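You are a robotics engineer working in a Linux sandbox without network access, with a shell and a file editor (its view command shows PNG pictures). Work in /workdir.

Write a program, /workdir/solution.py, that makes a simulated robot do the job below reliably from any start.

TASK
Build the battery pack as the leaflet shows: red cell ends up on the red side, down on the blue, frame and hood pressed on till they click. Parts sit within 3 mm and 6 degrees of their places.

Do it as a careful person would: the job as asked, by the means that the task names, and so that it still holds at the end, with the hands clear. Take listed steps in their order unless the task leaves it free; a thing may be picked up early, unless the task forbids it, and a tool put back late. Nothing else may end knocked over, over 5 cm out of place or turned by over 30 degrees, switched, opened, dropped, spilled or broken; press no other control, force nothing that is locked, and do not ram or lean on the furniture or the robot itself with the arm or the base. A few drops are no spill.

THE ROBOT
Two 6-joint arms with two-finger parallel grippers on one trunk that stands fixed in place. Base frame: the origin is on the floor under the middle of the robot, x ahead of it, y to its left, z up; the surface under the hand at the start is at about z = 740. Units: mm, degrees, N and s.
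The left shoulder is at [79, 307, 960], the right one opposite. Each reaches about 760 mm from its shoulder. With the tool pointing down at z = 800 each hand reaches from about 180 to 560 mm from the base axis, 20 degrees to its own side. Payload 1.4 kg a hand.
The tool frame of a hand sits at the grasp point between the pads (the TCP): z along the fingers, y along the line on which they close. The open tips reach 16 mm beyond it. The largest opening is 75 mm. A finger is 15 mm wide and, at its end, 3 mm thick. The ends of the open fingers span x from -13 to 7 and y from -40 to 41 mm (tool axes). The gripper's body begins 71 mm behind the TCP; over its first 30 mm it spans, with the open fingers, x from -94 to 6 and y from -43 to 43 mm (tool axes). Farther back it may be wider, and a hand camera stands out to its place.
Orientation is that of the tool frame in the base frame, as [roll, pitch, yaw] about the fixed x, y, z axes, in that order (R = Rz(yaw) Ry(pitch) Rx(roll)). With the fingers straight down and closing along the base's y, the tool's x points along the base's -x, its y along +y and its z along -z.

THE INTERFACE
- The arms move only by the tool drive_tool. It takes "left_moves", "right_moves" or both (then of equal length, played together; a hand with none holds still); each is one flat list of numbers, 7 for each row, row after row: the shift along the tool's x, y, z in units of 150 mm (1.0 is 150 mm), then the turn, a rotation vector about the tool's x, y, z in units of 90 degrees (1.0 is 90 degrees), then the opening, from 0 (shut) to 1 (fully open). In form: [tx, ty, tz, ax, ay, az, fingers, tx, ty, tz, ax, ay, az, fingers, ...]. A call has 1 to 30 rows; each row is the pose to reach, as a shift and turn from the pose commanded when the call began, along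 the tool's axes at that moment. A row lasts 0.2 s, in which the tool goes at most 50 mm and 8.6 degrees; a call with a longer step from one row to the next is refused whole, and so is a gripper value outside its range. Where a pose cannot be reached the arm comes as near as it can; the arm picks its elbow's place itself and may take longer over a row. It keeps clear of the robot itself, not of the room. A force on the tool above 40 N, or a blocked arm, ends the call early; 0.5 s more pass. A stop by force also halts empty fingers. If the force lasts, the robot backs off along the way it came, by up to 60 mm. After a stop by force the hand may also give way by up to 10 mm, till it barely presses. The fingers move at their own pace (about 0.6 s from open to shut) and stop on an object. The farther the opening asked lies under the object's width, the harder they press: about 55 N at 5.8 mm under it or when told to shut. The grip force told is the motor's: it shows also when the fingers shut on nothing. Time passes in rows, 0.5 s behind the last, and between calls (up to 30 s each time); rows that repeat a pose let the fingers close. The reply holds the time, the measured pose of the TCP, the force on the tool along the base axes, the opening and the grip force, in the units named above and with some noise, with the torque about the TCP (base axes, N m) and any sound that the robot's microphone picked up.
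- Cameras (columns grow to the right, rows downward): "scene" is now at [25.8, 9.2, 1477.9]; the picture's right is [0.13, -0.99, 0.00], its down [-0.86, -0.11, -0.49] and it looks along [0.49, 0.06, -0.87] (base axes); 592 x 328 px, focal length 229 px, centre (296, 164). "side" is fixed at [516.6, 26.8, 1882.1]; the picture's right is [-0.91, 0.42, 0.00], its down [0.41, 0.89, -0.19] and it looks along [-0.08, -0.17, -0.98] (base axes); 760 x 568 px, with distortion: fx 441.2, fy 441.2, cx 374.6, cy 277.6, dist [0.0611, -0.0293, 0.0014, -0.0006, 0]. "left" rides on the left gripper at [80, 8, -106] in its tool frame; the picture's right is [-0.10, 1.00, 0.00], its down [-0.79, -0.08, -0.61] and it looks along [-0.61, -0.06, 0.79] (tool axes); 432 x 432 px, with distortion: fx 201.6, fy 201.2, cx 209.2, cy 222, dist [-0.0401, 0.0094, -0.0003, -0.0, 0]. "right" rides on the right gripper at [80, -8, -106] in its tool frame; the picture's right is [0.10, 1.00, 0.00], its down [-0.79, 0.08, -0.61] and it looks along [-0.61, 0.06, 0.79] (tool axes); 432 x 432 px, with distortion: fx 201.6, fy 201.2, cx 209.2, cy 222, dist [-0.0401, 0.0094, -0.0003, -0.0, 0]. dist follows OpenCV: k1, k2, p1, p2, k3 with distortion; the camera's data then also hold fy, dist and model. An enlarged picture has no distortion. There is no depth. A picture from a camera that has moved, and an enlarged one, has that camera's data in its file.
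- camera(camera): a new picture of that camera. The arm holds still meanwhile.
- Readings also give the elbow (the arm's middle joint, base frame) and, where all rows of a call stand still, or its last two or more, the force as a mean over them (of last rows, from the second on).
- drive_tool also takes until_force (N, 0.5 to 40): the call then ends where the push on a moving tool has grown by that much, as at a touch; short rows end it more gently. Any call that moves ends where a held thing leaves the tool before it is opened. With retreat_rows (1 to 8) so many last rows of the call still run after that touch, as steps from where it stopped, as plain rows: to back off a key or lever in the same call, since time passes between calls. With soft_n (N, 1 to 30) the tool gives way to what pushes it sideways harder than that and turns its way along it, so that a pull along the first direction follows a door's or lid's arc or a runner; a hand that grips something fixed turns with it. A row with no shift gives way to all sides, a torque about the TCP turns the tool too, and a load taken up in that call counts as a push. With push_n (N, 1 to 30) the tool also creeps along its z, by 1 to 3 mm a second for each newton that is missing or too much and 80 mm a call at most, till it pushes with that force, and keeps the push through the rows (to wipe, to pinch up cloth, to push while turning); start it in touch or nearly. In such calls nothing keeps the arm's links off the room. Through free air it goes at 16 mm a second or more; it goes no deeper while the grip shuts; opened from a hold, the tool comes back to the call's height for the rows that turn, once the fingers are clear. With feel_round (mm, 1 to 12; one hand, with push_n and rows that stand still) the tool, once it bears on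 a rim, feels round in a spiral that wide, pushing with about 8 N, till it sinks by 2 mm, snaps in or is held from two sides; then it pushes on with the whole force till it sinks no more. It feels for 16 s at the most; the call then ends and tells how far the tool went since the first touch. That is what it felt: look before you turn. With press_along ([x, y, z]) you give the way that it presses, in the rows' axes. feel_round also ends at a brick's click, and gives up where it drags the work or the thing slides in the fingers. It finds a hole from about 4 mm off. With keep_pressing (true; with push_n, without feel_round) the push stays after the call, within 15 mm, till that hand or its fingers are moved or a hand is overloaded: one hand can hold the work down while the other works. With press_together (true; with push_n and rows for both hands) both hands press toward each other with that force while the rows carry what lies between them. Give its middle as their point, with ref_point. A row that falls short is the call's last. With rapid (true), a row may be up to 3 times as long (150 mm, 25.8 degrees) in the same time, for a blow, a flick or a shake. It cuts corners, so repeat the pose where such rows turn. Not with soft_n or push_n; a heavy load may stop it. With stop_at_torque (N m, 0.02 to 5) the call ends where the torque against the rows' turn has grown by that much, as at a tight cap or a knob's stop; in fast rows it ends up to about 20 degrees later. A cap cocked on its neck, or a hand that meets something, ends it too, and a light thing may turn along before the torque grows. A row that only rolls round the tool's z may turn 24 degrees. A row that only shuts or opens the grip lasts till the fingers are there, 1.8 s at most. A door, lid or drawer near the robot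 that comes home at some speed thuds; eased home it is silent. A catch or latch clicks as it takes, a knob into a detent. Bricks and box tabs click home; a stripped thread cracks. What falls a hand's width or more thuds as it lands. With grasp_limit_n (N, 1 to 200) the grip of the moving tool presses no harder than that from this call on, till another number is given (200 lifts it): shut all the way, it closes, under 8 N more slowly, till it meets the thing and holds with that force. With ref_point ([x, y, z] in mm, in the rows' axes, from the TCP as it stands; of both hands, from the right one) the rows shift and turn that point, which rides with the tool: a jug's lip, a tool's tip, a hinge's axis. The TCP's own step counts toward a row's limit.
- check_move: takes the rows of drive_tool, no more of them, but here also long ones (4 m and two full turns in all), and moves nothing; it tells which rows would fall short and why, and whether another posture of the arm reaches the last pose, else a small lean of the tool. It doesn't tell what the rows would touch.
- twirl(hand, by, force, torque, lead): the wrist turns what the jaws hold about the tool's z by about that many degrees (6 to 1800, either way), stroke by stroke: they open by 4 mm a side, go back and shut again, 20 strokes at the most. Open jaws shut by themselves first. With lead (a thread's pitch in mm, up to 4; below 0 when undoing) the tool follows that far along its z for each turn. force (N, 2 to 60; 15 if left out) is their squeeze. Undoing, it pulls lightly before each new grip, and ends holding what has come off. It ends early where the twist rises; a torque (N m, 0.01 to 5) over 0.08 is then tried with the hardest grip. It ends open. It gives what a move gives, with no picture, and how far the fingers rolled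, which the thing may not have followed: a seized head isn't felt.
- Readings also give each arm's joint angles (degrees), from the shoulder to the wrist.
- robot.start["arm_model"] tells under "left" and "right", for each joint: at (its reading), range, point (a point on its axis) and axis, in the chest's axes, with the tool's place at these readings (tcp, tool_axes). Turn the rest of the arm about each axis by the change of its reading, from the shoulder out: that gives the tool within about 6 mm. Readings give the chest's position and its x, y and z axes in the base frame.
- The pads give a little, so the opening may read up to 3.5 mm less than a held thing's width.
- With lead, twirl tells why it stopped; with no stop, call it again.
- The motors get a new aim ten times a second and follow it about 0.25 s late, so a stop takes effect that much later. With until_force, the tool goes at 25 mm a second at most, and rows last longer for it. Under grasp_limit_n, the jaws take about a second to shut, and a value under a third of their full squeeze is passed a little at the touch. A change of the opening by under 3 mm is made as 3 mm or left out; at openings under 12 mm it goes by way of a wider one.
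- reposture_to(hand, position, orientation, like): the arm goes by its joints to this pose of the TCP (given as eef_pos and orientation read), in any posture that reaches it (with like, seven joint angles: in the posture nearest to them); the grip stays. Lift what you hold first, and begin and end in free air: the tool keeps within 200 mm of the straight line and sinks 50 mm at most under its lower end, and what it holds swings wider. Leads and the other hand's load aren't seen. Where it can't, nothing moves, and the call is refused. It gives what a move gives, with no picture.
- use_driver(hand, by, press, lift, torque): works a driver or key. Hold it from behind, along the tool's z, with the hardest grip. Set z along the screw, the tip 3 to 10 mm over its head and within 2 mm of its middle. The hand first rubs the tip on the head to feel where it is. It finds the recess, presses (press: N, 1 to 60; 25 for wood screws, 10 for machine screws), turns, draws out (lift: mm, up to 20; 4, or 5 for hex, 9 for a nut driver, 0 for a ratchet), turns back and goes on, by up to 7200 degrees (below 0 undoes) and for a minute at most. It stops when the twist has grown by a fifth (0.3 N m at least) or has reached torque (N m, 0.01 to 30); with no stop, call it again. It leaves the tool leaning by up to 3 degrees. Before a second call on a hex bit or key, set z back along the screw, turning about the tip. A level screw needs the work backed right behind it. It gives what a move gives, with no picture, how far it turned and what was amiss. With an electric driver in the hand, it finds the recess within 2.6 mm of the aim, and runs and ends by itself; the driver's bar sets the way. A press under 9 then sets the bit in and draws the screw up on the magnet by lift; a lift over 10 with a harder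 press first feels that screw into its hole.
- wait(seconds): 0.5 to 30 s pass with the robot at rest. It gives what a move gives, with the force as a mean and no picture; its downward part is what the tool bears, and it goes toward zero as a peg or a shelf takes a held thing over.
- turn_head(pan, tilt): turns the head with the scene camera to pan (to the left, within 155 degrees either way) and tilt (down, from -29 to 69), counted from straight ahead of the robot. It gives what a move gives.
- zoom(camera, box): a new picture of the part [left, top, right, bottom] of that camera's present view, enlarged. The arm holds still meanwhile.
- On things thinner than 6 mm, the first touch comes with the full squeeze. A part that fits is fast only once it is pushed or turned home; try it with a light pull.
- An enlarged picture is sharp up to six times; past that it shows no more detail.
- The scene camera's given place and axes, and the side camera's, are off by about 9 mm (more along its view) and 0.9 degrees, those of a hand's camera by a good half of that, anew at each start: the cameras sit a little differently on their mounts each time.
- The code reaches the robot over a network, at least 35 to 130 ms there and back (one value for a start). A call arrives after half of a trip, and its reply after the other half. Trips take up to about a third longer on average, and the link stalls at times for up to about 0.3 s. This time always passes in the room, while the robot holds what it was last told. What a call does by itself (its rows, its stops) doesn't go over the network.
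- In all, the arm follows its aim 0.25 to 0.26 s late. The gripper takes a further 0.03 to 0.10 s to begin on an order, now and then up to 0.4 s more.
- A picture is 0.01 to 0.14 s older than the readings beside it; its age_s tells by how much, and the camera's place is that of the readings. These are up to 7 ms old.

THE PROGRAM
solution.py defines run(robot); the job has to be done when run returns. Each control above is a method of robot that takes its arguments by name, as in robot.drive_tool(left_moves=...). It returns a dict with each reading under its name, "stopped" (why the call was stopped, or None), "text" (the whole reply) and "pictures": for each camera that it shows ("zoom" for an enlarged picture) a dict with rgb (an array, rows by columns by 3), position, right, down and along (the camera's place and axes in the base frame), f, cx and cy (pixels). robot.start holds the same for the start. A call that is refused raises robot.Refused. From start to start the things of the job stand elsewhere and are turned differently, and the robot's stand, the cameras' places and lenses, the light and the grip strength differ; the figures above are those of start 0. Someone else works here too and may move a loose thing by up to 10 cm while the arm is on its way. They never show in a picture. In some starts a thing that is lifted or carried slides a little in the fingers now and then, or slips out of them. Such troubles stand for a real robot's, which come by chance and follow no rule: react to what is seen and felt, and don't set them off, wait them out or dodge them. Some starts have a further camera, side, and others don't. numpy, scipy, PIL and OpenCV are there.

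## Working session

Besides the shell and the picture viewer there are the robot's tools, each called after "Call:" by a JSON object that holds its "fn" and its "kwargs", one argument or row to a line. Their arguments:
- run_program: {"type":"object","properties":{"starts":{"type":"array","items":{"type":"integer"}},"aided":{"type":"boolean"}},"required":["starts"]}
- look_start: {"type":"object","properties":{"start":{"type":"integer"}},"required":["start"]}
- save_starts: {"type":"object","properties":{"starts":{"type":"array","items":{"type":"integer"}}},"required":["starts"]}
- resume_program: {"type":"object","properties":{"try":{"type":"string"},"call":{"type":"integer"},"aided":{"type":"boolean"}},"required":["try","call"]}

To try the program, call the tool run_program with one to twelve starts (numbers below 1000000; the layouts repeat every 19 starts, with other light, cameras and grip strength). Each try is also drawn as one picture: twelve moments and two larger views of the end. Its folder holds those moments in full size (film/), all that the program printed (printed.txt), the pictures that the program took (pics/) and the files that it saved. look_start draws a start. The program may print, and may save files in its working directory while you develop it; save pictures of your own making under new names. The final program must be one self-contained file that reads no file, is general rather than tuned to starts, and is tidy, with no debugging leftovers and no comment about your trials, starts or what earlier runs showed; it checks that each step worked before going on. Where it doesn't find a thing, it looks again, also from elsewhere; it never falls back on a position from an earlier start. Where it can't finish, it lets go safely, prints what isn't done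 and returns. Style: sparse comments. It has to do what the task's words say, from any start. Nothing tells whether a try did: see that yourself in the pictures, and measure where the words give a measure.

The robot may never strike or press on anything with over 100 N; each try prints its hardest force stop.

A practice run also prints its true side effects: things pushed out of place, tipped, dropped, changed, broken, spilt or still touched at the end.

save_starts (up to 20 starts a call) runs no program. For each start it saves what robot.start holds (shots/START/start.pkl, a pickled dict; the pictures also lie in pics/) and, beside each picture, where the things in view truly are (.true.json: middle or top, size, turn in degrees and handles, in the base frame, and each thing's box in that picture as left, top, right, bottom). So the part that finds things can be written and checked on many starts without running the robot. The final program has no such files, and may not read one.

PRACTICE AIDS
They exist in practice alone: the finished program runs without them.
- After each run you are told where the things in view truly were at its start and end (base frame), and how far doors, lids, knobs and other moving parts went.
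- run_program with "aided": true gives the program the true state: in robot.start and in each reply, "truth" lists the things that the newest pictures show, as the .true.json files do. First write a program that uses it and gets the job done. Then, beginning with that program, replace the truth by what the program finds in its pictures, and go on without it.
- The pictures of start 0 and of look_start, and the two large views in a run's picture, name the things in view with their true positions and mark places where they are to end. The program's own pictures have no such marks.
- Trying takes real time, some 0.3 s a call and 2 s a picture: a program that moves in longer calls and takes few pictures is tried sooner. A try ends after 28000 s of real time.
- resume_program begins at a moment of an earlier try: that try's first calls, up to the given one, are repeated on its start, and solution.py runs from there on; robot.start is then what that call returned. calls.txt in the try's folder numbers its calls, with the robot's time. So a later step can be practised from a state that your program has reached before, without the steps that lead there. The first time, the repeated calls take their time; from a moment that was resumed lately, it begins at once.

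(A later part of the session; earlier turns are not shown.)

```bash
cd /workdir; mkdir -p old/v068; cp kin.py vis.py parts.py survey.py plan.py arm.py eyes.py job.py old/v068/; ./lg 068_start255 | cut -c1-220 | tail -150
```

```text
 servo [-0.79 0.77 -2.11] 1.27
 see 163 l plus q 0.77 moved [0.81 -3.5 1.92 0.49 -0.11 0. ]
 servo [0.59 -3.09 3.21] 0.35
 see 164 l plus q 0.78 moved [0.01 -0.21 0.33 0.08 -0.06 -0. ]
 servo [1.09 0.05 1.54] 0.87
 distrust left [-0. -0.15 -0.34 0.32 -0.18 0.32 -0.1 -0.03 0.17] False
 distrust right [-0. 0. 0. -0. 0. 0. -0.02 0. 0. ] False
 truth 7 []
survey [('holder', [536, 253, 752], 0), ('hood', [673, -333, 773], 89), ('blue', [474, -483, 753], 0), ('board', [433, -215, 750], 0), ('red', [561, -379, 753], 0), ('fra
 see 165 l plus q 0.77 moved [5.04 -5.05 -3.24 -0.59 0.39 -0. ]
TAKE plus left rake q [-11. 79.05 48.27 -9.29 2.48 -58.68] [-12.71 -0.53 59.83] [832.9]
 see 166 l plus q 0.76 moved [-0.44 8.58 -1.84 0.55 -0.87 0. ]
 see 167 l plus q 0.77 moved [-0.19 -1.74 -0.28 -0.99 0.24 0. ]
 servo [-0.16 -0.44 1.19] 0.78
 see 168 l plus q 0.74 moved [0.26 -2.33 2.36 0.56 -0.22 -0. ]
 servo [-0.17 -2.64 -0.77] 0.45
 see 169 l plus q 0.76 moved [0.1 -0.07 -0. 0.14 -0.23 -0. ]
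 servo [0.24 -0.01 -0.84] 0.45
 distrust left [0.01 -0.13 -0.32 0.22 -0.02 0.38 -0.08 -0.05 0.15] False
 distrust right [-0. 0. 0. -0. 0. 0. -0.01 0.02 0. ] False
 truth 8 []
survey [('holder', [536, 253, 752], 0), ('hood', [673, -333, 773], 89), ('blue', [475, -482, 753], 0), ('board', [433, -215, 750], 0), ('red', [562, -379, 753], 0), ('fra
 see 170 l plus q 0.77 moved [7.22 -3.04 -1.7 -0.47 -0. -0. ]
TAKE plus left rake q [-9.68 74.43 55.96 -12.35 2.94 -43.44] [-12.31 -1.06 37.02] [893.8]
 see 171 l plus q 0.74 moved [-2.33 4.73 -2.82 -0.71 -0.18 0. ]
 see 172 l plus q 0.75 moved [0.71 1.35 0.26 0.73 -0.51 -0. ]
 servo [-2.03 2.53 -6.57] 0.93
 see 173 l plus q 0.78 moved [0.14 -0.24 0.18 0.02 -0.19 -0. ]
 servo [0.11 0.23 -0.22] 0.97
 see 174 l plus q 0.74 moved [0.09 -0.88 0.35 -0.07 -0.13 -0. ]
 servo [0.68 -0.23 1.19] 0.14
 distrust left [-0.05 -0.05 -0.44 0.22 -0.23 0.26 -0.12 -0.02 0.21] False
 distrust right [0. -0. 0. -0. 0. 0. -0.03 -0.01 0. ] False
 truth 9 []
survey [('holder', [536, 253, 752], 0), ('hood', [673, -333, 773], 89), ('blue', [475, -482, 753], 0), ('board', [433, -215, 750], 0), ('red', [562, -379, 753], 0), ('fra
 see 175 l plus q 0.74 moved [7.21 -3.13 -1.39 -1.16 0.1 0. ]
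TAKE plus left rake q [-14.19 73.39 60.41 -15.77 -2.42 58.71] [-12.72 1.87 12.01] [953.8]
 see 176 l plus q 0.77 moved [-2.85 1.25 0.98 -0.98 -0.59 -0. ]
 see 177 l plus q 0.71 moved [-0.55 -0.79 -0.5 -0.14 0.29 -0. ]
 servo [-0.24 0.4 0.1 ] 0.47
 see 178 l plus q 0.70 moved [-0.08 -0.11 0.76 0.08 0.07 0. ]
 servo [0.13 -0.29 -0.8 ] 0.28
 distrust left [-0.01 0.15 -0.51 0.08 -0.13 0.04 -0.11 -0.01 0.12] False
 distrust right [0. 0. 0. -0. 0. 0. -0.03 -0.01 0. ] False
 truth 10 []
survey [('holder', [536, 253, 752], 0), ('hood', [673, -333, 773], 89), ('blue', [476, -482, 753], 0), ('board', [434, -215, 750], 0), ('red', [562, -379, 753], 0), ('fra
 see 179 l plus q 0.73 moved [10.02 0.63 -1.21 -7.96 9.31 1.94]
 PROPPED
TAKE plus left rake q [-14.16 76.74 48.69 0.6 -1.98 58.56] [-12.51 2.17 12.17] [1010.9]
 see 180 l plus q 0.77 moved [-7.78 -0.56 -2.97 -1.78 0.87 -0. ]
 see 181 l plus q 0.72 moved [-1.2 -0.45 -0.25 -0.01 1.23 0. ]
 servo [-0.09 0.58 2.17] 0.41
 see 182 l plus q 0.70 moved [-0.55 0.08 -0.35 -0.09 0.81 0. ]
 servo [-0.04 1.05 -0.52] 0.21
 distrust left [0.09 0.37 0.58 -0.55 0.83 -0.47 0.01 -0.03 0.2 ] False
 distrust right [-0. 0. -0. 0. 0. 0. 0.02 0.02 0. ] False
 truth 11 []
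survey [('holder', [536, 253, 752], 0), ('hood', [673, -333, 773], 89), ('blue', [476, -482, 753], 0), ('board', [434, -215, 750], 0), ('red', [562, -379, 753], 0), ('fra
 see 183 l plus q 0.73 moved [5.74 -4.26 -2.55 -0.47 0.18 -0. ]
TAKE plus left rake q [-14.11 74.2 51.52 0.3 -1.93 58.6 ] [-12.53 2.06 11.85] [1067.5]
 see 184 l plus q 0.77 moved [-1.61 3.32 0.26 -0.62 -0.47 0. ]
 see 185 l plus q 0.72 moved [-0.46 0.38 -1.42 -0.28 0.1 -0. ]
 servo [-1.28 1.16 -0.47] 0.26
 see 186 l plus q 0.72 moved [-0.27 -0.44 0. 0.03 0.18 0. ]
 servo [-1.44 0.43 0.04] 0.26
 see 187 l plus q 0.69 moved [0.15 0.16 -0.27 -0.01 0.04 0. ]
 servo [-1.18 0.01 -1.64] 0.35
 distrust left [-0.01 0.03 -0.38 0. -0.09 0.1 -0.07 -0.01 0.11] False
 distrust right [0. 0. 0. -0. 0. 0. -0.02 -0. 0. ] False
 truth 12 []
survey [('holder', [536, 253, 752], 0), ('hood', [673, -333, 773], 89), ('board', [434, -215, 750], 0), ('blue', [476, -482, 753], 0), ('red', [563, -379, 753], 0), ('fra
 see 188 l plus q 0.76 moved [4.87 -5.09 -3.43 -1.09 0.16 -0. ]
TAKE plus left rake q [-14.3 72.65 54.77 -1.39 -1.92 58.61] [-12.53 2.06 11.8 ] [1125.7]
 see 189 l plus q 0.79 moved [-0.71 3.88 1.07 -0.59 -0.36 -0. ]
 see 190 l plus q 0.73 moved [-0.13 0.85 -1.64 -0.35 0.18 -0. ]
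 servo [-1.26 1.67 -2.49] 0.49
 see 191 l plus q 0.73 moved [-0.03 0.19 -0.19 0.18 0.08 0. ]
 servo [0.57 0.56 1.19] 0.18
 see 192 l plus q 0.70 moved [-0.18 0.22 -0.68 -0.22 0.08 -0. ]
 servo [-1.5 0.86 -4.82] 0.56
 see 193 l plus q 0.69 moved [0.12 -0.16 0.76 0.13 -0.04 0. ]
 servo [-0.27 -0.14 -1.43] 0.28
 distrust left [-0.02 0.03 -0.42 0.03 -0.04 0.06 -0.08 -0.01 0.11] False
 distrust right [0. 0. 0. -0. 0. 0. -0.02 -0. 0. ] False
 truth 13 []
survey [('holder', [536, 253, 752], 0), ('hood', [674, -333, 773], 89), ('blue', [477, -482, 753], 0), ('board', [435, -215, 750], 0), ('red', [563, -379, 753], 0), ('fra
 see 194 l plus q 0.74 moved [5.29 -6.86 -2.38 -3.29 -0.01 -1.33]
TAKE plus left rake q [-14.4 71.94 56.24 -2.16 -1.89 58.62] [-12.53 2.05 11.75] [1185.0]
 see 195 l plus q 0.79 moved [-1.27 2.85 1.09 -0.63 -0.31 -0. ]
 see 196 l plus q 0.74 moved [-0.11 -0.11 -0.07 -0.12 0.02 -0. ]
 servo [0.67 -0.15 1.94] 0.50
 see 197 l plus q 0.07 moved [0.4 1.16 -0.71 0.69 0.35 0. ]
 servo [0.47 -0.77 0.66] 0.43
 distrust left [-0.02 0.08 -0.45 0.02 -0.18 0.06 -0.08 -0. 0.1 ] False
 distrust right [0. 0. 0. -0. 0. 0. -0.03 -0. 0. ] False
 truth 14 []
survey [('holder', [535, 253, 752], 0), ('hood', [674, -333, 773], 89), ('blue', [478, -482, 753], 0), ('board', [436, -215, 750], 0), ('red', [564, -379, 753], 0), ('fra
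 see 198 l plus q 0.71 moved [4.88 -5.67 -2.88 -2.99 0.22 -1.29]
TAKE plus left rake q [-13.79 72.93 61.39 -16.3 -2.06 58.91] [-12.72 1.8 11.52] [1240.9]
 see 199 l plus q 0.77 moved [-1.18 2.8 0.92 -0.57 -0.32 -0. ]
 see 200 l plus q 0.74 moved [-0.12 -0.26 0.53 0.04 -0.04 0. ]
 servo [-1.25 0.38 -2.24] 0.38
 see 201 l plus q 0.72 moved [-0.04 0.23 0.52 0.08 -0.03 0. ]
 servo [-1.27 -0.01 -3.03] 0.54
 see 202 l plus q 0.72 moved [0.12 -0.3 0.52 0.07 0.13 -0. ]
 servo [0.41 -0.49 0.85] 0.12
 distrust left [0. 0.04 -0.4 -0.03 -0.04 0.15 -0.07 -0.01 0.06] False
 distrust right [0. 0. 0. -0. 0. 0. -0.02 -0. 0. ] False
 truth 15 []
survey [('holder', [535, 253, 752], 0), ('hood', [674, -333, 773], 89), ('blue', [479, -483, 753], 0), ('board', [436, -215, 750], 0), ('red', [565, -380, 753], 0), ('fra
 see 203 l plus q 0.74 moved [3.7 -6.12 -2.77 -2.08 0.41 -1.24]
TAKE plus left rake q [-14.35 71.68 56.79 -2.44 -1.83 58.67] [-12.53 2.03 11.61] [1302.3]
 see 204 l plus q 0.81 moved [-0.73 4.64 0.81 -0.14 -0.47 -0. ]
 see 205 l plus q 0.75 moved [0.3 0.98 -2.58 -0.35 0.05 -0. ]
 servo [0.55 3.32 0.78] 0.43
 see 206 l plus q 0.76 moved [-0.18 -0.08 -0.77 -0.03 0.11 0. ]
 servo [0. 1.02 0.21] 1.09
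 see 207 l plus q 0.70 moved [0.61 1.66 1. 0.33 -0.01 0. ]
 servo [3.13 1.17 1.97] 0.38
 see 208 l plus q 0.72 moved [0.27 0.22 0. -0.08 0.08 -0. ]
 servo [0.82 1.09 -0.53] 0.53
 distrust left [-0.01 -0.05 -0.34 -0.03 0.03 0.19 -0.06 -0.01 0.04] False
 distrust right [0. 0. 0. -0. 0. 0. -0.02 -0. 0. ] False
 truth 16 []
survey [('holder', [535, 253, 752], 0), ('hood', [675, -333, 773], 89), ('board', [437, -215, 750], 0), ('blue', [480, -482, 753], 0), ('red', [565, -379, 753], 0), ('fra
 see 209 l plus q 0.70 moved [5.4 -3.61 -1.94 0.06 0.27 -0. ]
TAKE plus left rake q [-14.12 72.95 54.15 -1.07 -1.78 58.7 ] [-12.53 2.02 11.55] [1361.9]
 see 210 l plus q 0.80 moved [-1.26 4.43 -0.09 -0.29 -0.38 -0. ]
 see 211 l plus q 0.73 moved [-0.68 0. -1.64 -0.22 0.19 -0. ]
 servo [-0.66 1.07 -0.3 ] 0.16
 see 212 l plus q 0.70 moved [0.56 0.24 -0.14 -0. 0.04 0. ]
 servo [-0.38 0.18 -2.06] 0.46
 distrust left [-0. 0.07 -0.5 0.04 0.03 0.1 -0.11 -0.02 0.11] False
 distrust right [0. 0. 0. -0. 0. 0. -0.04 -0.01 0. ] False
 truth 17 []
survey [('holder', [535, 253, 752], 0), ('hood', [675, -333, 773], 89), ('blue', [480, -482, 753], 0), ('board', [437, -215, 750], 0), ('red', [565, -379, 753], 0), ('fra
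 see 213 l plus q 0.70 moved [4.95 -3.97 -1.86 -0.05 0.26 0. ]
TAKE plus left rake q [-14.18 72.11 55.89 -1.98 -1.76 58.72] [-12.53 2. 11.49] [1418.9]
 see 214 l plus q 0.79 moved [-1. 4.68 0.02 -0.13 -0.3 2.29]
 see 215 l plus q 0.74 moved [-0.43 1. -2.59 -0.32 0.05 -0. ]
 servo [2.02 2.87 2.82] 0.76
 see 216 l plus q 0.75 moved [-0.48 -0.11 -0.62 -0.2 0.08 -0. ]
 servo [-0.36 1.13 -0.45] 0.65
 see 217 l plus q 0.75 moved [1.23 0.79 1.94 0.55 -0.14 -0. ]
 servo [1.49 0.13 -0.25] 0.65
 distrust left [-0. -0.05 -0.44 0.2 0.06 0.06 -0.07 -0.01 0.09] False
 distrust right [0. 0. 0. -0. 0. 0. -0.02 -0. 0. ] False
 truth 18 []
survey [('holder', [535, 253, 752], 0), ('hood', [675, -333, 773], 89), ('blue', [480, -482, 753], 0), ('board', [437, -215, 750], 0), ('red', [565, -379, 753], 0), ('fra
END 6 [1454.1] 1087.51 ['VmHWM:\t 203576 kB\n']
```

```bash
cd /workdir; cat job.py
```

```text
from eyes import *  #dev

WITHIN = dict(plus=1.1, minus=1.1, frame=.9, red=.7, blue=.7, board=.9, hood=.8)
# Where the fingertips press on a part: height over its underside, and their opening.
PRESSES = dict(plus=(70, 6), minus=(70, 6), frame=(12, 23), red=(8, 70), blue=(8, 70), board=(18.8, 3), hood=(83, 60))
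SNAPPING = ('frame', 'hood')
PATIENCE = 18


def force_drop(job, hop, seat):  #dev
    arm, rng = hop.arm, np.random.default_rng(int(abs(job.base.T[0, 3] * 1000)) + len(job.todo))  #dev
    goal = (job.base.T @ shift(0, 0, HEIGHTS[arm.held.kind][0] - HEIGHTS[arm.held.kind][2]) @ inv(job.base.T) if hop.final else shift(0, 0, LIFT)) @ hop.target @ arm.hold  #dev
    path = job.path(arm, goal); k = max(2, int(len(path) * rng.uniform(*DROPAT)))  #dev
    qs = path[:k] - arm.offset; step = max(1, len(qs) // 8); arm.sweep(path[:max(1, k - 3 * step)])  #dev
    log('FORCED DROP at', arm.tcp[:3, 3])  #dev
    arm.drive(list(qs[max(1, k - 3 * step)::step]) + [qs[-1]] * 2, arm.width + (40 if hop.tow else 9)); arm.width = 0  #dev
    raise Trouble('forced drop')  #dev
class Job(Workplace):
    def __init__(self, robot):
        super().__init__(robot)
        self.heard, self.misses, self.lifted = 0, 0, False

    def servo(self, arm, goal, point, look, within, height, turn, tries=4):
        """Look and correct till the tool's point stands within so many mm of its place in goal()."""
        error = np.zeros(3)
        for attempt in range(tries + 1):
            look()
            before, error = error, apply(goal(), point()) - apply(arm.tcp, point())
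            twisted = norm(untwist(inv(arm.tcp) @ goal())[3:])
            log('   servo', error, twisted)  #dev
            if norm(error[:2]) < within * (1 + .1 * attempt) and abs(error[2]) < 1.3 * height and twisted < 1.7 * turn:
                return
            if attempt >= 2 and norm(error) > 8 and error @ before > 32:
                raise Trouble('something is in the way of the %s hand' % arm.name)
            if attempt < tries:
                arm.nudge(goal(), point(), height, turn)

    def check_hold(self, arm):
        if not any(self.observe(arm, [arm.held], doubt)[0] for doubt in (6, 16)) and arm.hop.final:
            raise Trouble('the %s does not sit in the fingers' % NAMES[arm.held.kind])

    def gone(self, thing):
        if thing.rough is not None:
            self.refuted.append(Thing(thing.kind, thing.rough))
            self.refuted += [self.refuted[-1].reversed()] if thing.kind in CELLS else []
        return Trouble('the %s is not where it was' % NAMES[thing.kind])

    def inspect(self, first, thing):
        """Look at a thing on the bench from some way off, with whichever arm can."""
        for arm in (first, self.other(first)):
            T = self.overlook(arm, thing.centre)
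            if T is not None:
                self.travel(arm, T, 75)
                if thing.kind == 'hood':
                    self.find_handle(arm, thing)
                if not self.observe(arm, [thing], 18)[0]:
                    raise self.gone(thing)
                return

    def take(self, thing, hop):
        arm = hop.arm
        log('TAKE', thing.kind, arm.name, 'final' if hop.final else 'tow' if hop.tow else 'stage', 'q', ik(arm.foot, hop.source @ hop.grip)[0], 'cost', hop.cost, now)  #dev
        turn = inv(thing.T) @ hop.source
        inspected = thing.kind == 'hood' and thing.rough is None

        def goal(up, out=1):
            return shift(0, 0, up) @ thing.T @ turn @ shift(*hop.entry * out) @ hop.grip

        def look(doubt=3):
            if not any(self.observe(arm, [thing], within)[0] for within in (doubt, 2 * doubt + 3)):
                if not inspected or doubt > 9 and arm.has_in_view(thing):
                    raise self.gone(thing)
        self.travel(arm, goal(LIFT), hop.gap)
        look(12 if inspected else 18)
        for up in (LIFT, 22, 0) if hop.entry.any() else (22,):
            arm.glide(goal(up), 6)
            self.servo(arm, lambda: goal(up), lambda: PAD[1], look, *((4, 6, 3) if up == LIFT else (2, 3, 1.5)))
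        arm.hop = hop
        arm.glide(goal(0, 0), 4)
        self.servo(arm, lambda: goal(0, 0), lambda: PAD[1], lambda: self.observe(arm, [thing], 3),
                   1.4, .7 if thing.kind == 'frame' else 1.3, 1.2)
        thing.T = hop.source = thing.T @ turn
        arm.hold = inv(thing.T) @ arm.tcp
        arm.set_fingers(0)
        log('  gripped', arm.width, hop.width)  #dev
        if not -min(4, hop.width * .45) < arm.width - hop.width + 1 < 4 + 2 * hop.tow:
            raise Trouble('the fingers missed the %s' % NAMES[thing.kind])
        arm.held, arm.hold, arm.gripped = thing, drooped(arm.hold) if hop.tow else inv(thing.T) @ arm.tcp, arm.width
        self.forget(HOLD, (2, 2, 2, 2, 3, 2))
        self.lifted = True
        arm.rise(LIFT)
        if not hop.tow:
            self.check_hold(arm)

    def stroke(self, thing, arm, T, way):
        """Move a part that no grip can take with a stroke of the shut fingers."""
        log('TAKE', thing.kind, arm.name, 'rake', 'q', ik(arm.foot, T)[0], apply(inv(thing.T) @ T, (5.3, 0, 16)), now)  #dev
        T = inv(thing.T) @ T

        def goal(up):
            return shift(0, 0, up) @ thing.T @ T
        self.travel(arm, goal(40), 0)
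        room = arm.reach(goal(0))[1]
        if not self.observe(arm, [thing], 18)[0] and thing.kind in FLAT and self.misses < 4:
            self.misses += 1
            raise self.gone(thing)
        self.misses = 0
        if arm.reach(goal(0))[1] < min(room - 2.5, 9):
            log('  too far', room, arm.reach(goal(0))[1])  #dev
            return  # at full stretch the arm sways: the stroke has to be planned anew
        for up in (16, 3):
            arm.glide(goal(up), 4)
            self.servo(arm, lambda: goal(up), lambda: PAD[1], lambda: self.observe(arm, [thing], 3), 1.5, 2, 1.5)
        for share in (0, 1):
            arm.glide(shift(*way * share) @ goal(0), 3, free=False, press=1.5)
        arm.rise(40)
        self.survey()

    def watch(self, arm, height):
        """Bring the arm to where its camera sees the top of the pack; gives the arm, or None."""
        T = self.beside(arm, self.vantage, apply(self.base.T, (0, 0, height)))
        if T is None:
            return None
        if norm(T[:3, 3] - arm.tcp[:3, 3]) > 40:
            self.move(arm, T, 75)
            log('WATCH', inv(self.base.T) @ arm.tcp @ arm.mount[:, 3], arm.q)  #dev
        return arm if self.observe(arm, [self.base], 14)[0] else None

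    def look_at_pack(self, arm, watcher, doubt=3):
        base, held = self.observe(arm, [self.base, arm.held], doubt) if arm.held.kind != 'hood' else (False, False)
        if not held:
            self.check_hold(arm)
        if watcher:
            watched, held = self.observe(watcher, [self.base, arm.held], doubt)
            if watched and not (held or arm.held.kind in CELLS or self.observe(watcher, [arm.held], 16)[0]):
                raise Trouble('the %s does not sit in the fingers' % NAMES[arm.held.kind])
            base = base or watched
        if not base:
            if doubt > 14:
                raise Trouble('the base is not seen')
            self.look_at_pack(arm, watcher, 20)

    def let_go(self, arm, opening):
        hop, arm.held, arm.hop = arm.hop, None, None
        arm.set_fingers(opening)
        if hop.entry.any():
            arm.glide(arm.tcp @ shift(*hop.grip[:3, :3].T @ hop.entry), 4, free=False)
        arm.rise(30)

    def set_down(self, arm, target):
        thing = arm.held
        if arm.hop.tow:
            return self.end_tow(arm, target)
        self.travel(arm, shift(0, 0, LIFT) @ target @ arm.hold)
        if arm.hold is not arm.hop.grip:
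            self.observe(arm, [thing], 8)
        arm.glide(shift(0, 0, 8) @ target @ arm.hold, 6)
        arm.glide(shift(0, 0, -3) @ target @ arm.hold, 2, free=False)
        arm.push(1, inv(arm.hold)[:3, 3])
        self.carry_on()
        log('  down', untwist(inv(target) @ thing.T), arm.width)  #dev
        thing.T = shift(*(thing.T - target)[:2, 3], 0) @ target
        self.let_go(arm, arm.hop.gap)
        if thing.kind != 'hood':
            self.observe(arm, [thing], 10)

    def end_tow(self, arm, target):
        """The hood hangs askew: ease the grip when its low edge touches, and lay it down."""
        T = target @ arm.hop.grip
        low = apply(T @ inv(arm.hold), grid(*arm.held.shape.boxes[-1].T))[:, 2].min()
        self.travel(arm, shift(0, 0, LIFT) @ T)
        arm.glide(shift(0, 0, np.clip(TABLE - low - 4, 0, 30)) @ T, 4, free=False)
        arm.held.T, arm.held = target, None
        arm.set_fingers(arm.width + 6)
        arm.glide(T, 3, free=False)
        self.let_go(arm, arm.hop.gap)

    def engaged(self, arm):
        """Whether the held part has entered the pack's guides. Drawn out again, it might lift the base with it."""
        (_, mouth, release), seat = HEIGHTS[arm.held.kind], self.todo[0][1]
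        place = (inv(self.base.T) @ arm.tcp @ inv(arm.hold))[:3, 3]
        return place[2] < mouth - min((mouth - release) * .45, 14) and norm(place[:2] - seat[:2, 3]) < 8

    def release(self, arm):
        self.loose.remove(arm.held)
        self.placed.append(arm.held)
        self.let_go(arm, arm.width + 8)

    def insert(self, thing, hop, seat):
        arm, (hover, mouth, release) = hop.arm, HEIGHTS[thing.kind]
        within_pack = inv(self.base.T) @ hop.target
        cell = thing.kind in CELLS
        aside = np.array([np.sign(seat[0, 3]) * 2.5 * cell, 0])

        def goal(z, off):
            return self.base.T @ shift(*off, z - release) @ within_pack @ arm.hold

        def point():
            return inv(arm.hold)[:3, 3]

        def height():
            return apply(inv(self.base.T) @ arm.tcp, point())[2]

        def poised(off):
            return shift(*arm.downhill(point())[0] * -np.clip(height() - mouth, 2.5, 4.5)) @ goal(mouth, off)

        def look(doubt=3):
            self.look_at_pack(arm, watcher, doubt)

        def is_in():
            look()
            log('  inserted', untwist(inv(self.base.T @ within_pack) @ thing.T), arm.force)  #dev
            return self.engaged(arm)
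        drift = arm.bias - arm.trusted
        if norm(jacobian(arm.reach(goal(hover, aside))[0])[:3] @ drift[:6] + drift[6:]) > 10:
            self.distrust(arm)
        log('INSERT', thing.kind, 'q', ik(arm.foot, goal(mouth, aside))[0], now)  #dev
        self.travel(arm, goal(hover, aside))
        self.seating, self.heard = thing, self.clicks()
        watcher = None if cell else self.watch(self.other(arm), mouth)
        look(14)
        last = goal(release, (0, 0))[None]
        if arm.reach(last)[1][0] < 2 or self.clearance(arm, last, np.array([arm.width + 4]), thing, False)[0] < -2.5:
            raise Trouble('the %s has shifted too far in the fingers' % NAMES[thing.kind])
        for z in (hover - 3, mouth + 11) if hover - mouth > 20 else ():
            arm.glide(goal(z, aside), 5, free=z > mouth + 11)
            self.servo(arm, lambda: goal(z, aside), point, look, 1.8, 2.5, .8, 0 if cell and z < hover - 3 else 3)
        for off in ((0, 0), (0, 0), (.7, 0), (-.7, 0), (0, .7), (0, -.7)):
            arm.glide(poised(off), 3)
            self.servo(arm, lambda: poised(off), point, look, WITHIN[thing.kind], 1.2, .6, 7)
            arm.sink(point(), height() - mouth + 3)
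            log('  sunk', height() - mouth)  #dev
            if mouth - release > 10:
                arm.glide(goal(release, off), 3, free=False)
            for force in (1, 2.5):
                if height() > release + 2:
                    arm.push(force, point())
            if is_in():
                self.release(arm)
                return self.settle(arm if cell or not watcher else watcher)
            arm.glide(goal(mouth + 7, off), 4, free=False)
            watcher = watcher or self.watch(self.other(arm), mouth + 30)
            look(6)
        raise Trouble('the %s does not go in' % NAMES[thing.kind])

    def misfit(self, arm, thing, seat):
        """Pose of a part against its seat, or None if it is not seen there."""
        thing.T, most = self.base.T @ seat, HEIGHTS[thing.kind][1] - seat[2, 3] + 2
        view = arm.look(self.frame_points([self.base, thing], 8))
        self.locate(arm, view, self.base, 5)
        seen, quality, _ = self.find(arm, view, thing, 2.5, [[shift(0, 0, z) @ thing.T for z in np.arange(0, most, 2.5)]])
        n = snap('seated', view, [(thing.shape, seen, self.occluders(arm, view, thing))])  #dev
        error = untwist(inv(thing.T) @ view.cam @ seen)
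        log('  seated', n, thing.kind, quality, error)  #dev
        least = .55 if thing.kind in CELLS else .47 if thing.kind == 'hood' else .5
        return error if quality > least and norm(error[:2]) < 6.5 and norm(error[3:]) < 6 else None

    def lies_askew(self, arm, thing, seat):
        """Look for a part on top of the pack, off its seat."""
        middle, proud = shift(*thing.middle), HEIGHTS[thing.kind][1] - seat[2, 3]
        choices = [[self.base.T @ shift(0, 0, z) @ seat @ middle @ pose(rz(yaw) @ tipped) @ inv(middle)]
                   for tipped in (rx(0), rx(12), rx(-12), ry(15), ry(-15)) for z in np.arange(proud, 0, -30)
                   for yaw in ((0,) if thing.kind in CELLS else (0, 12, -12, 24, -24, 36, -36))]
        thing.T = choices[0][0]
        view = arm.look(self.frame_points([self.base, thing], 20))
        seen, quality, _ = self.find(arm, view, thing, 24, choices)
        thing.T, thing.rough = view.cam @ seen, None
        log('  askew', snap('askew', view, [(thing.shape, seen, self.occluders(arm, view, thing))]), quality, untwist(inv(self.base.T @ seat) @ thing.T))  #dev
        core = apply(thing.T, (0, 0, 81 if thing.kind == 'hood' else 4))
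        apart = all(t.shape.distance(apply(inv(t.T), core)) > -1.5 for t in [self.base] + self.placed if t is not thing)
        return apart and quality > (.52 if thing.kind == 'hood' else .6)

    def press(self, thing, proud, forces):
        """Press on a part with the fingertips, with these forces in turn till it clicks; gives the arm that did it."""
        top, width = PRESSES[thing.kind]
        yaw = np.arctan2(self.base.T[1, 0], self.base.T[0, 0]) / DEG
        swings = range(-60, 61, 10) if thing.kind in CELLS else (0,) if thing.kind in BARS else (-10, 0, 10)
        cost, arm, T = self.fingertips(thing, apply(thing.T, (0, 0, top + proud)), yaw + np.array(swings), width)
        if np.isinf(cost):
            raise Trouble('no hand reaches the %s to press it' % NAMES[thing.kind])
        T = inv(self.base.T) @ T

        def goal(up):
            return self.base.T @ shift(0, 0, up) @ T

        def look(doubt=3):
            self.observe(arm, [self.base], doubt)
        log('PRESS', thing.kind, arm.name, ik(arm.foot, goal(0))[0], now)  #dev
        thing.T = shift(0, 0, proud) @ thing.T
        self.travel(arm, goal(25), width)
        look(8)
        arm.glide(goal(6), 4)
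        self.servo(arm, lambda: goal(6), lambda: PAD[1], look, 2, 2.5, 1.5, 3)
        arm.glide(goal(0), 3, free=False)
        for force in forces:
            if self.clicks() == self.heard:
                try:
                    arm.push(force, PAD[1])
                except Trouble:
                    break
        arm.rise(27)
        return arm

    def clicks(self):
        return sum(arm.clicks for arm in self.arms)

    def settle(self, eye):
        """Press the part that was let go over the pack home where it needs that, and see that it sits."""
        thing, seat = self.seating, self.todo[0][1]
        for attempt in range(5):
            error = self.misfit(eye, thing, seat)
            if error is None:
                break
            snapped = self.clicks() > self.heard or attempt > 2 and error[2] < .8
            if -3 < error[2] < 1.8 and (snapped or thing.kind not in SNAPPING):
                if thing.kind in CELLS or thing.kind == 'frame':
                    self.base.shape = self.base.shape.joined(thing.shape, seat[:3, 3])
                    self.placed.remove(thing)
                self.seating = None
                self.todo.pop(0)
                return
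            if attempt == 4:
                break
            forces = (2, 18, 25) if attempt == 0 else (2, 25 + 3.5 * attempt)
            eye = self.press(thing, max(error[2], 0), forces if thing.kind in SNAPPING and error[2] < 6 else (3 + 2 * attempt,))
            if thing.kind not in CELLS:
                eye = self.watch(self.other(eye), HEIGHTS[thing.kind][1]) or self.watch(eye, HEIGHTS[thing.kind][1]) or eye
        raise Trouble('the %s does not sit in its place' % NAMES[thing.kind])

    def choose(self, kind, seat):
        """The part to fetch next and its first carry."""
        if not any(t.kind == kind for t in self.loose):
            self.search_by_hand(kind)
        things = [t for t in self.loose if t.kind == kind]
        if not things:
            raise Trouble('the %s is not seen' % NAMES[kind])
        for depth, self.daring in ((0, 0), (2, 0), (2, 3.5)):
            hops = [(t, self.plan(t, seat, depth)) for t in things]
            hops = [(t, hop) for t, hop in hops if hop]
            if hops:
                return min(hops, key=lambda c: c[1].cost + 1.5 * c[1].arm.parked)
        return things[0], None

    def choose_stroke(self, thing, hop):
        """The stroke that a part needs before it can be taken, or None."""
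        stroke, height = None, underside(thing.kind, thing.T) - TABLE
        if thing.kind in FLAT and lean(thing.T) < 15 and height < 6:
            stroke = None if hop and hop.arm.reach(hop.source @ hop.grip)[0][2] > 40 else self.raking(thing)
        elif thing.kind == 'hood' and not hop and lean(thing.T) > 45 and abs(thing.T[2, 0]) < .8:
            stroke = self.toppling(thing)
        stuck = (not hop or self.misses > 3) and height < 30 and (thing.kind not in CELLS or lean(thing.T) > 45)
        return stroke or stuck and self.shoving(thing) or None

    def step(self):
        """One carry toward the next seat."""
        kind, seat = self.todo[0]
        thing, hop = self.choose(kind, seat)
        if thing.rough is not None and (kind == 'hood' or not hop):
            self.inspect(hop.arm if hop else self.arms[int(thing.T[1, 3] < 0)], thing)
            thing, hop = self.choose(kind, seat)
        stroke = self.choose_stroke(thing, hop)
        if stroke:
            return self.stroke(thing, *stroke)
        if not hop:
            raise Trouble('no grip reaches the %s' % NAMES[kind])
        self.misses += 1
        self.take(thing, hop)
        self.misses = 0
        if DROP.get(kind, 0) > 0 and len(self.todo) not in DROPPED:  #dev
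            DROP[kind] -= 1; DROPPED.append(len(self.todo)); force_drop(self, hop, seat)  #dev
        if hop.final:
            self.insert(thing, hop, seat)
        else:
            self.set_down(hop.arm, hop.target)
            if kind == 'hood':
                self.survey()

    def withdraw(self):
        """Lift the hands clear, put down what they hold, and park them."""
        for arm in self.arms:
            if arm.held and arm.width < .5 * arm.gripped:
                self.loose.remove(arm.held)
                self.placed += [arm.held] if self.seating else []
                arm.held = None
            if arm.held and self.seating and self.engaged(arm):
                self.release(arm)
            elif arm.hop and not arm.held:
                self.let_go(arm, arm.hop.gap)
            elif self.base and not arm.parked and arm.tcp[2, 3] < TABLE + 190:
                arm.rise(35)
        for arm in sorted(self.arms, key=lambda each: not each.held):
            if arm.held:
                self.seating = None
                self.set_down(arm, self.way_down(arm))
            self.park(arm)

    def regroup(self):
        """From any state: hands out of the way, and a fresh look at everything."""
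        self.withdraw()
        self.survey()
        if not self.base:
            raise Trouble('the base is not seen')
        for arm in self.arms:
            if not (arm.calibrated and self.sighted):
                self.calibrate(arm)
        if not self.sighted:
            raise Trouble('the hand cameras do not see the base')
        (kind, seat), released = self.todo[0], self.seating in self.placed
        self.placed, self.seating = [t for t in self.placed if t is not self.seating], None
        # From afar, a hood on the pack seems to lie behind it, and the pack's red side looks like a bar that leans on it.
        doubtful = [t for t in self.loose if released and t.kind == kind and (kind == 'hood' or askew(kind, t.T))]
        self.loose = [t for t in self.loose if t not in doubtful]
        if not ((doubtful or self.lifted and self.missing(kind)) and self.search_pack(kind, seat)):
            self.loose += doubtful

    def search_pack(self, kind, seat):
        """Whether a part that the bench does not show is in its seat, or lies on the pack and has to be taken up again."""
        thing = self.seating = Thing(kind, self.base.T @ seat)
        self.placed.append(thing)
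        for eye in sorted(self.arms, key=lambda arm: -arm.side * self.base.T[1, 3]):
            if self.watch(eye, HEIGHTS[kind][1]):
                error = self.misfit(eye, thing, seat)
                if error is not None and (error[2] < 4 or kind in CELLS or self.setbacks < 2):
                    self.settle(eye)
                    return True
                if self.lies_askew(eye, thing, seat):
                    self.loose.append(thing)
                    break
            thing.T = self.base.T @ seat
            self.park(eye)
        self.placed.remove(thing)
        self.seating = None
        return thing in self.loose

    def build(self):
        skipped, self.todo = self.todo[:SKIP], self.todo[SKIP:]  #dev
        if FROM:  #dev
            S = Survey(View(stitch(*pickle.load(open('/workdir/runs/%s/survey0.pkl' % FROM, 'rb')))))  #dev
            self.bench_map = S.bench; self.base, self.walls, self.bench = S.find_base(), S.walls, cv2.convexHull(S.xy[S.bench].astype(np.float32))  #dev
        for kind, seat in skipped:  #dev
            if kind in CELLS or kind == 'frame': self.base.shape = self.base.shape.joined(SHAPES[kind], seat[:3, 3])  #dev
            else: self.placed.append(Thing(kind, self.base.T @ seat))  #dev
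        self.lifted, self.setbacks = bool(LIFTED), LIFTED  #dev
        if ONLY: self.todo.sort(key=lambda s: s[0] not in ONLY)  #dev
        lost, moves = True, 0
        while self.todo and moves < PATIENCE:
            left = len(self.todo)
            if left <= STOP: break  #dev
            try:
                if lost:
                    self.regroup()
                lost = False
                if len(self.todo) == left:
                    self.step()
                if ONLY and self.missing(ONLY[0]) is False and 'stage' in open('log.txt').read(): break  #dev
            except Exception as trouble:
                print('Setback:', trouble)
                log('TROUBLE', trouble, now, '' if isinstance(trouble, Trouble) else traceback.format_exc())  #dev
                lost, self.setbacks = True, self.setbacks + 1
                for arm in self.arms:
                    arm.shunned += [] if arm.parked else [arm.tcp]
                if ONLY and self.setbacks > 4: break  #dev
            moves += 1
            if len(self.todo) < left:
                moves, self.setbacks, self.refuted, self.lifted = 0, 0, [], False
                for arm in self.arms:
                    arm.shunned = []
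        for _ in range(3):
            try:
                self.withdraw()
                break
            except Exception as trouble:
                print('Setback:', trouble)
        print('Not done: ' + ', '.join(NAMES[kind] for kind, _ in self.todo) if self.todo else 'The pack is built.')


def run(robot):
    Job(robot).build()
```

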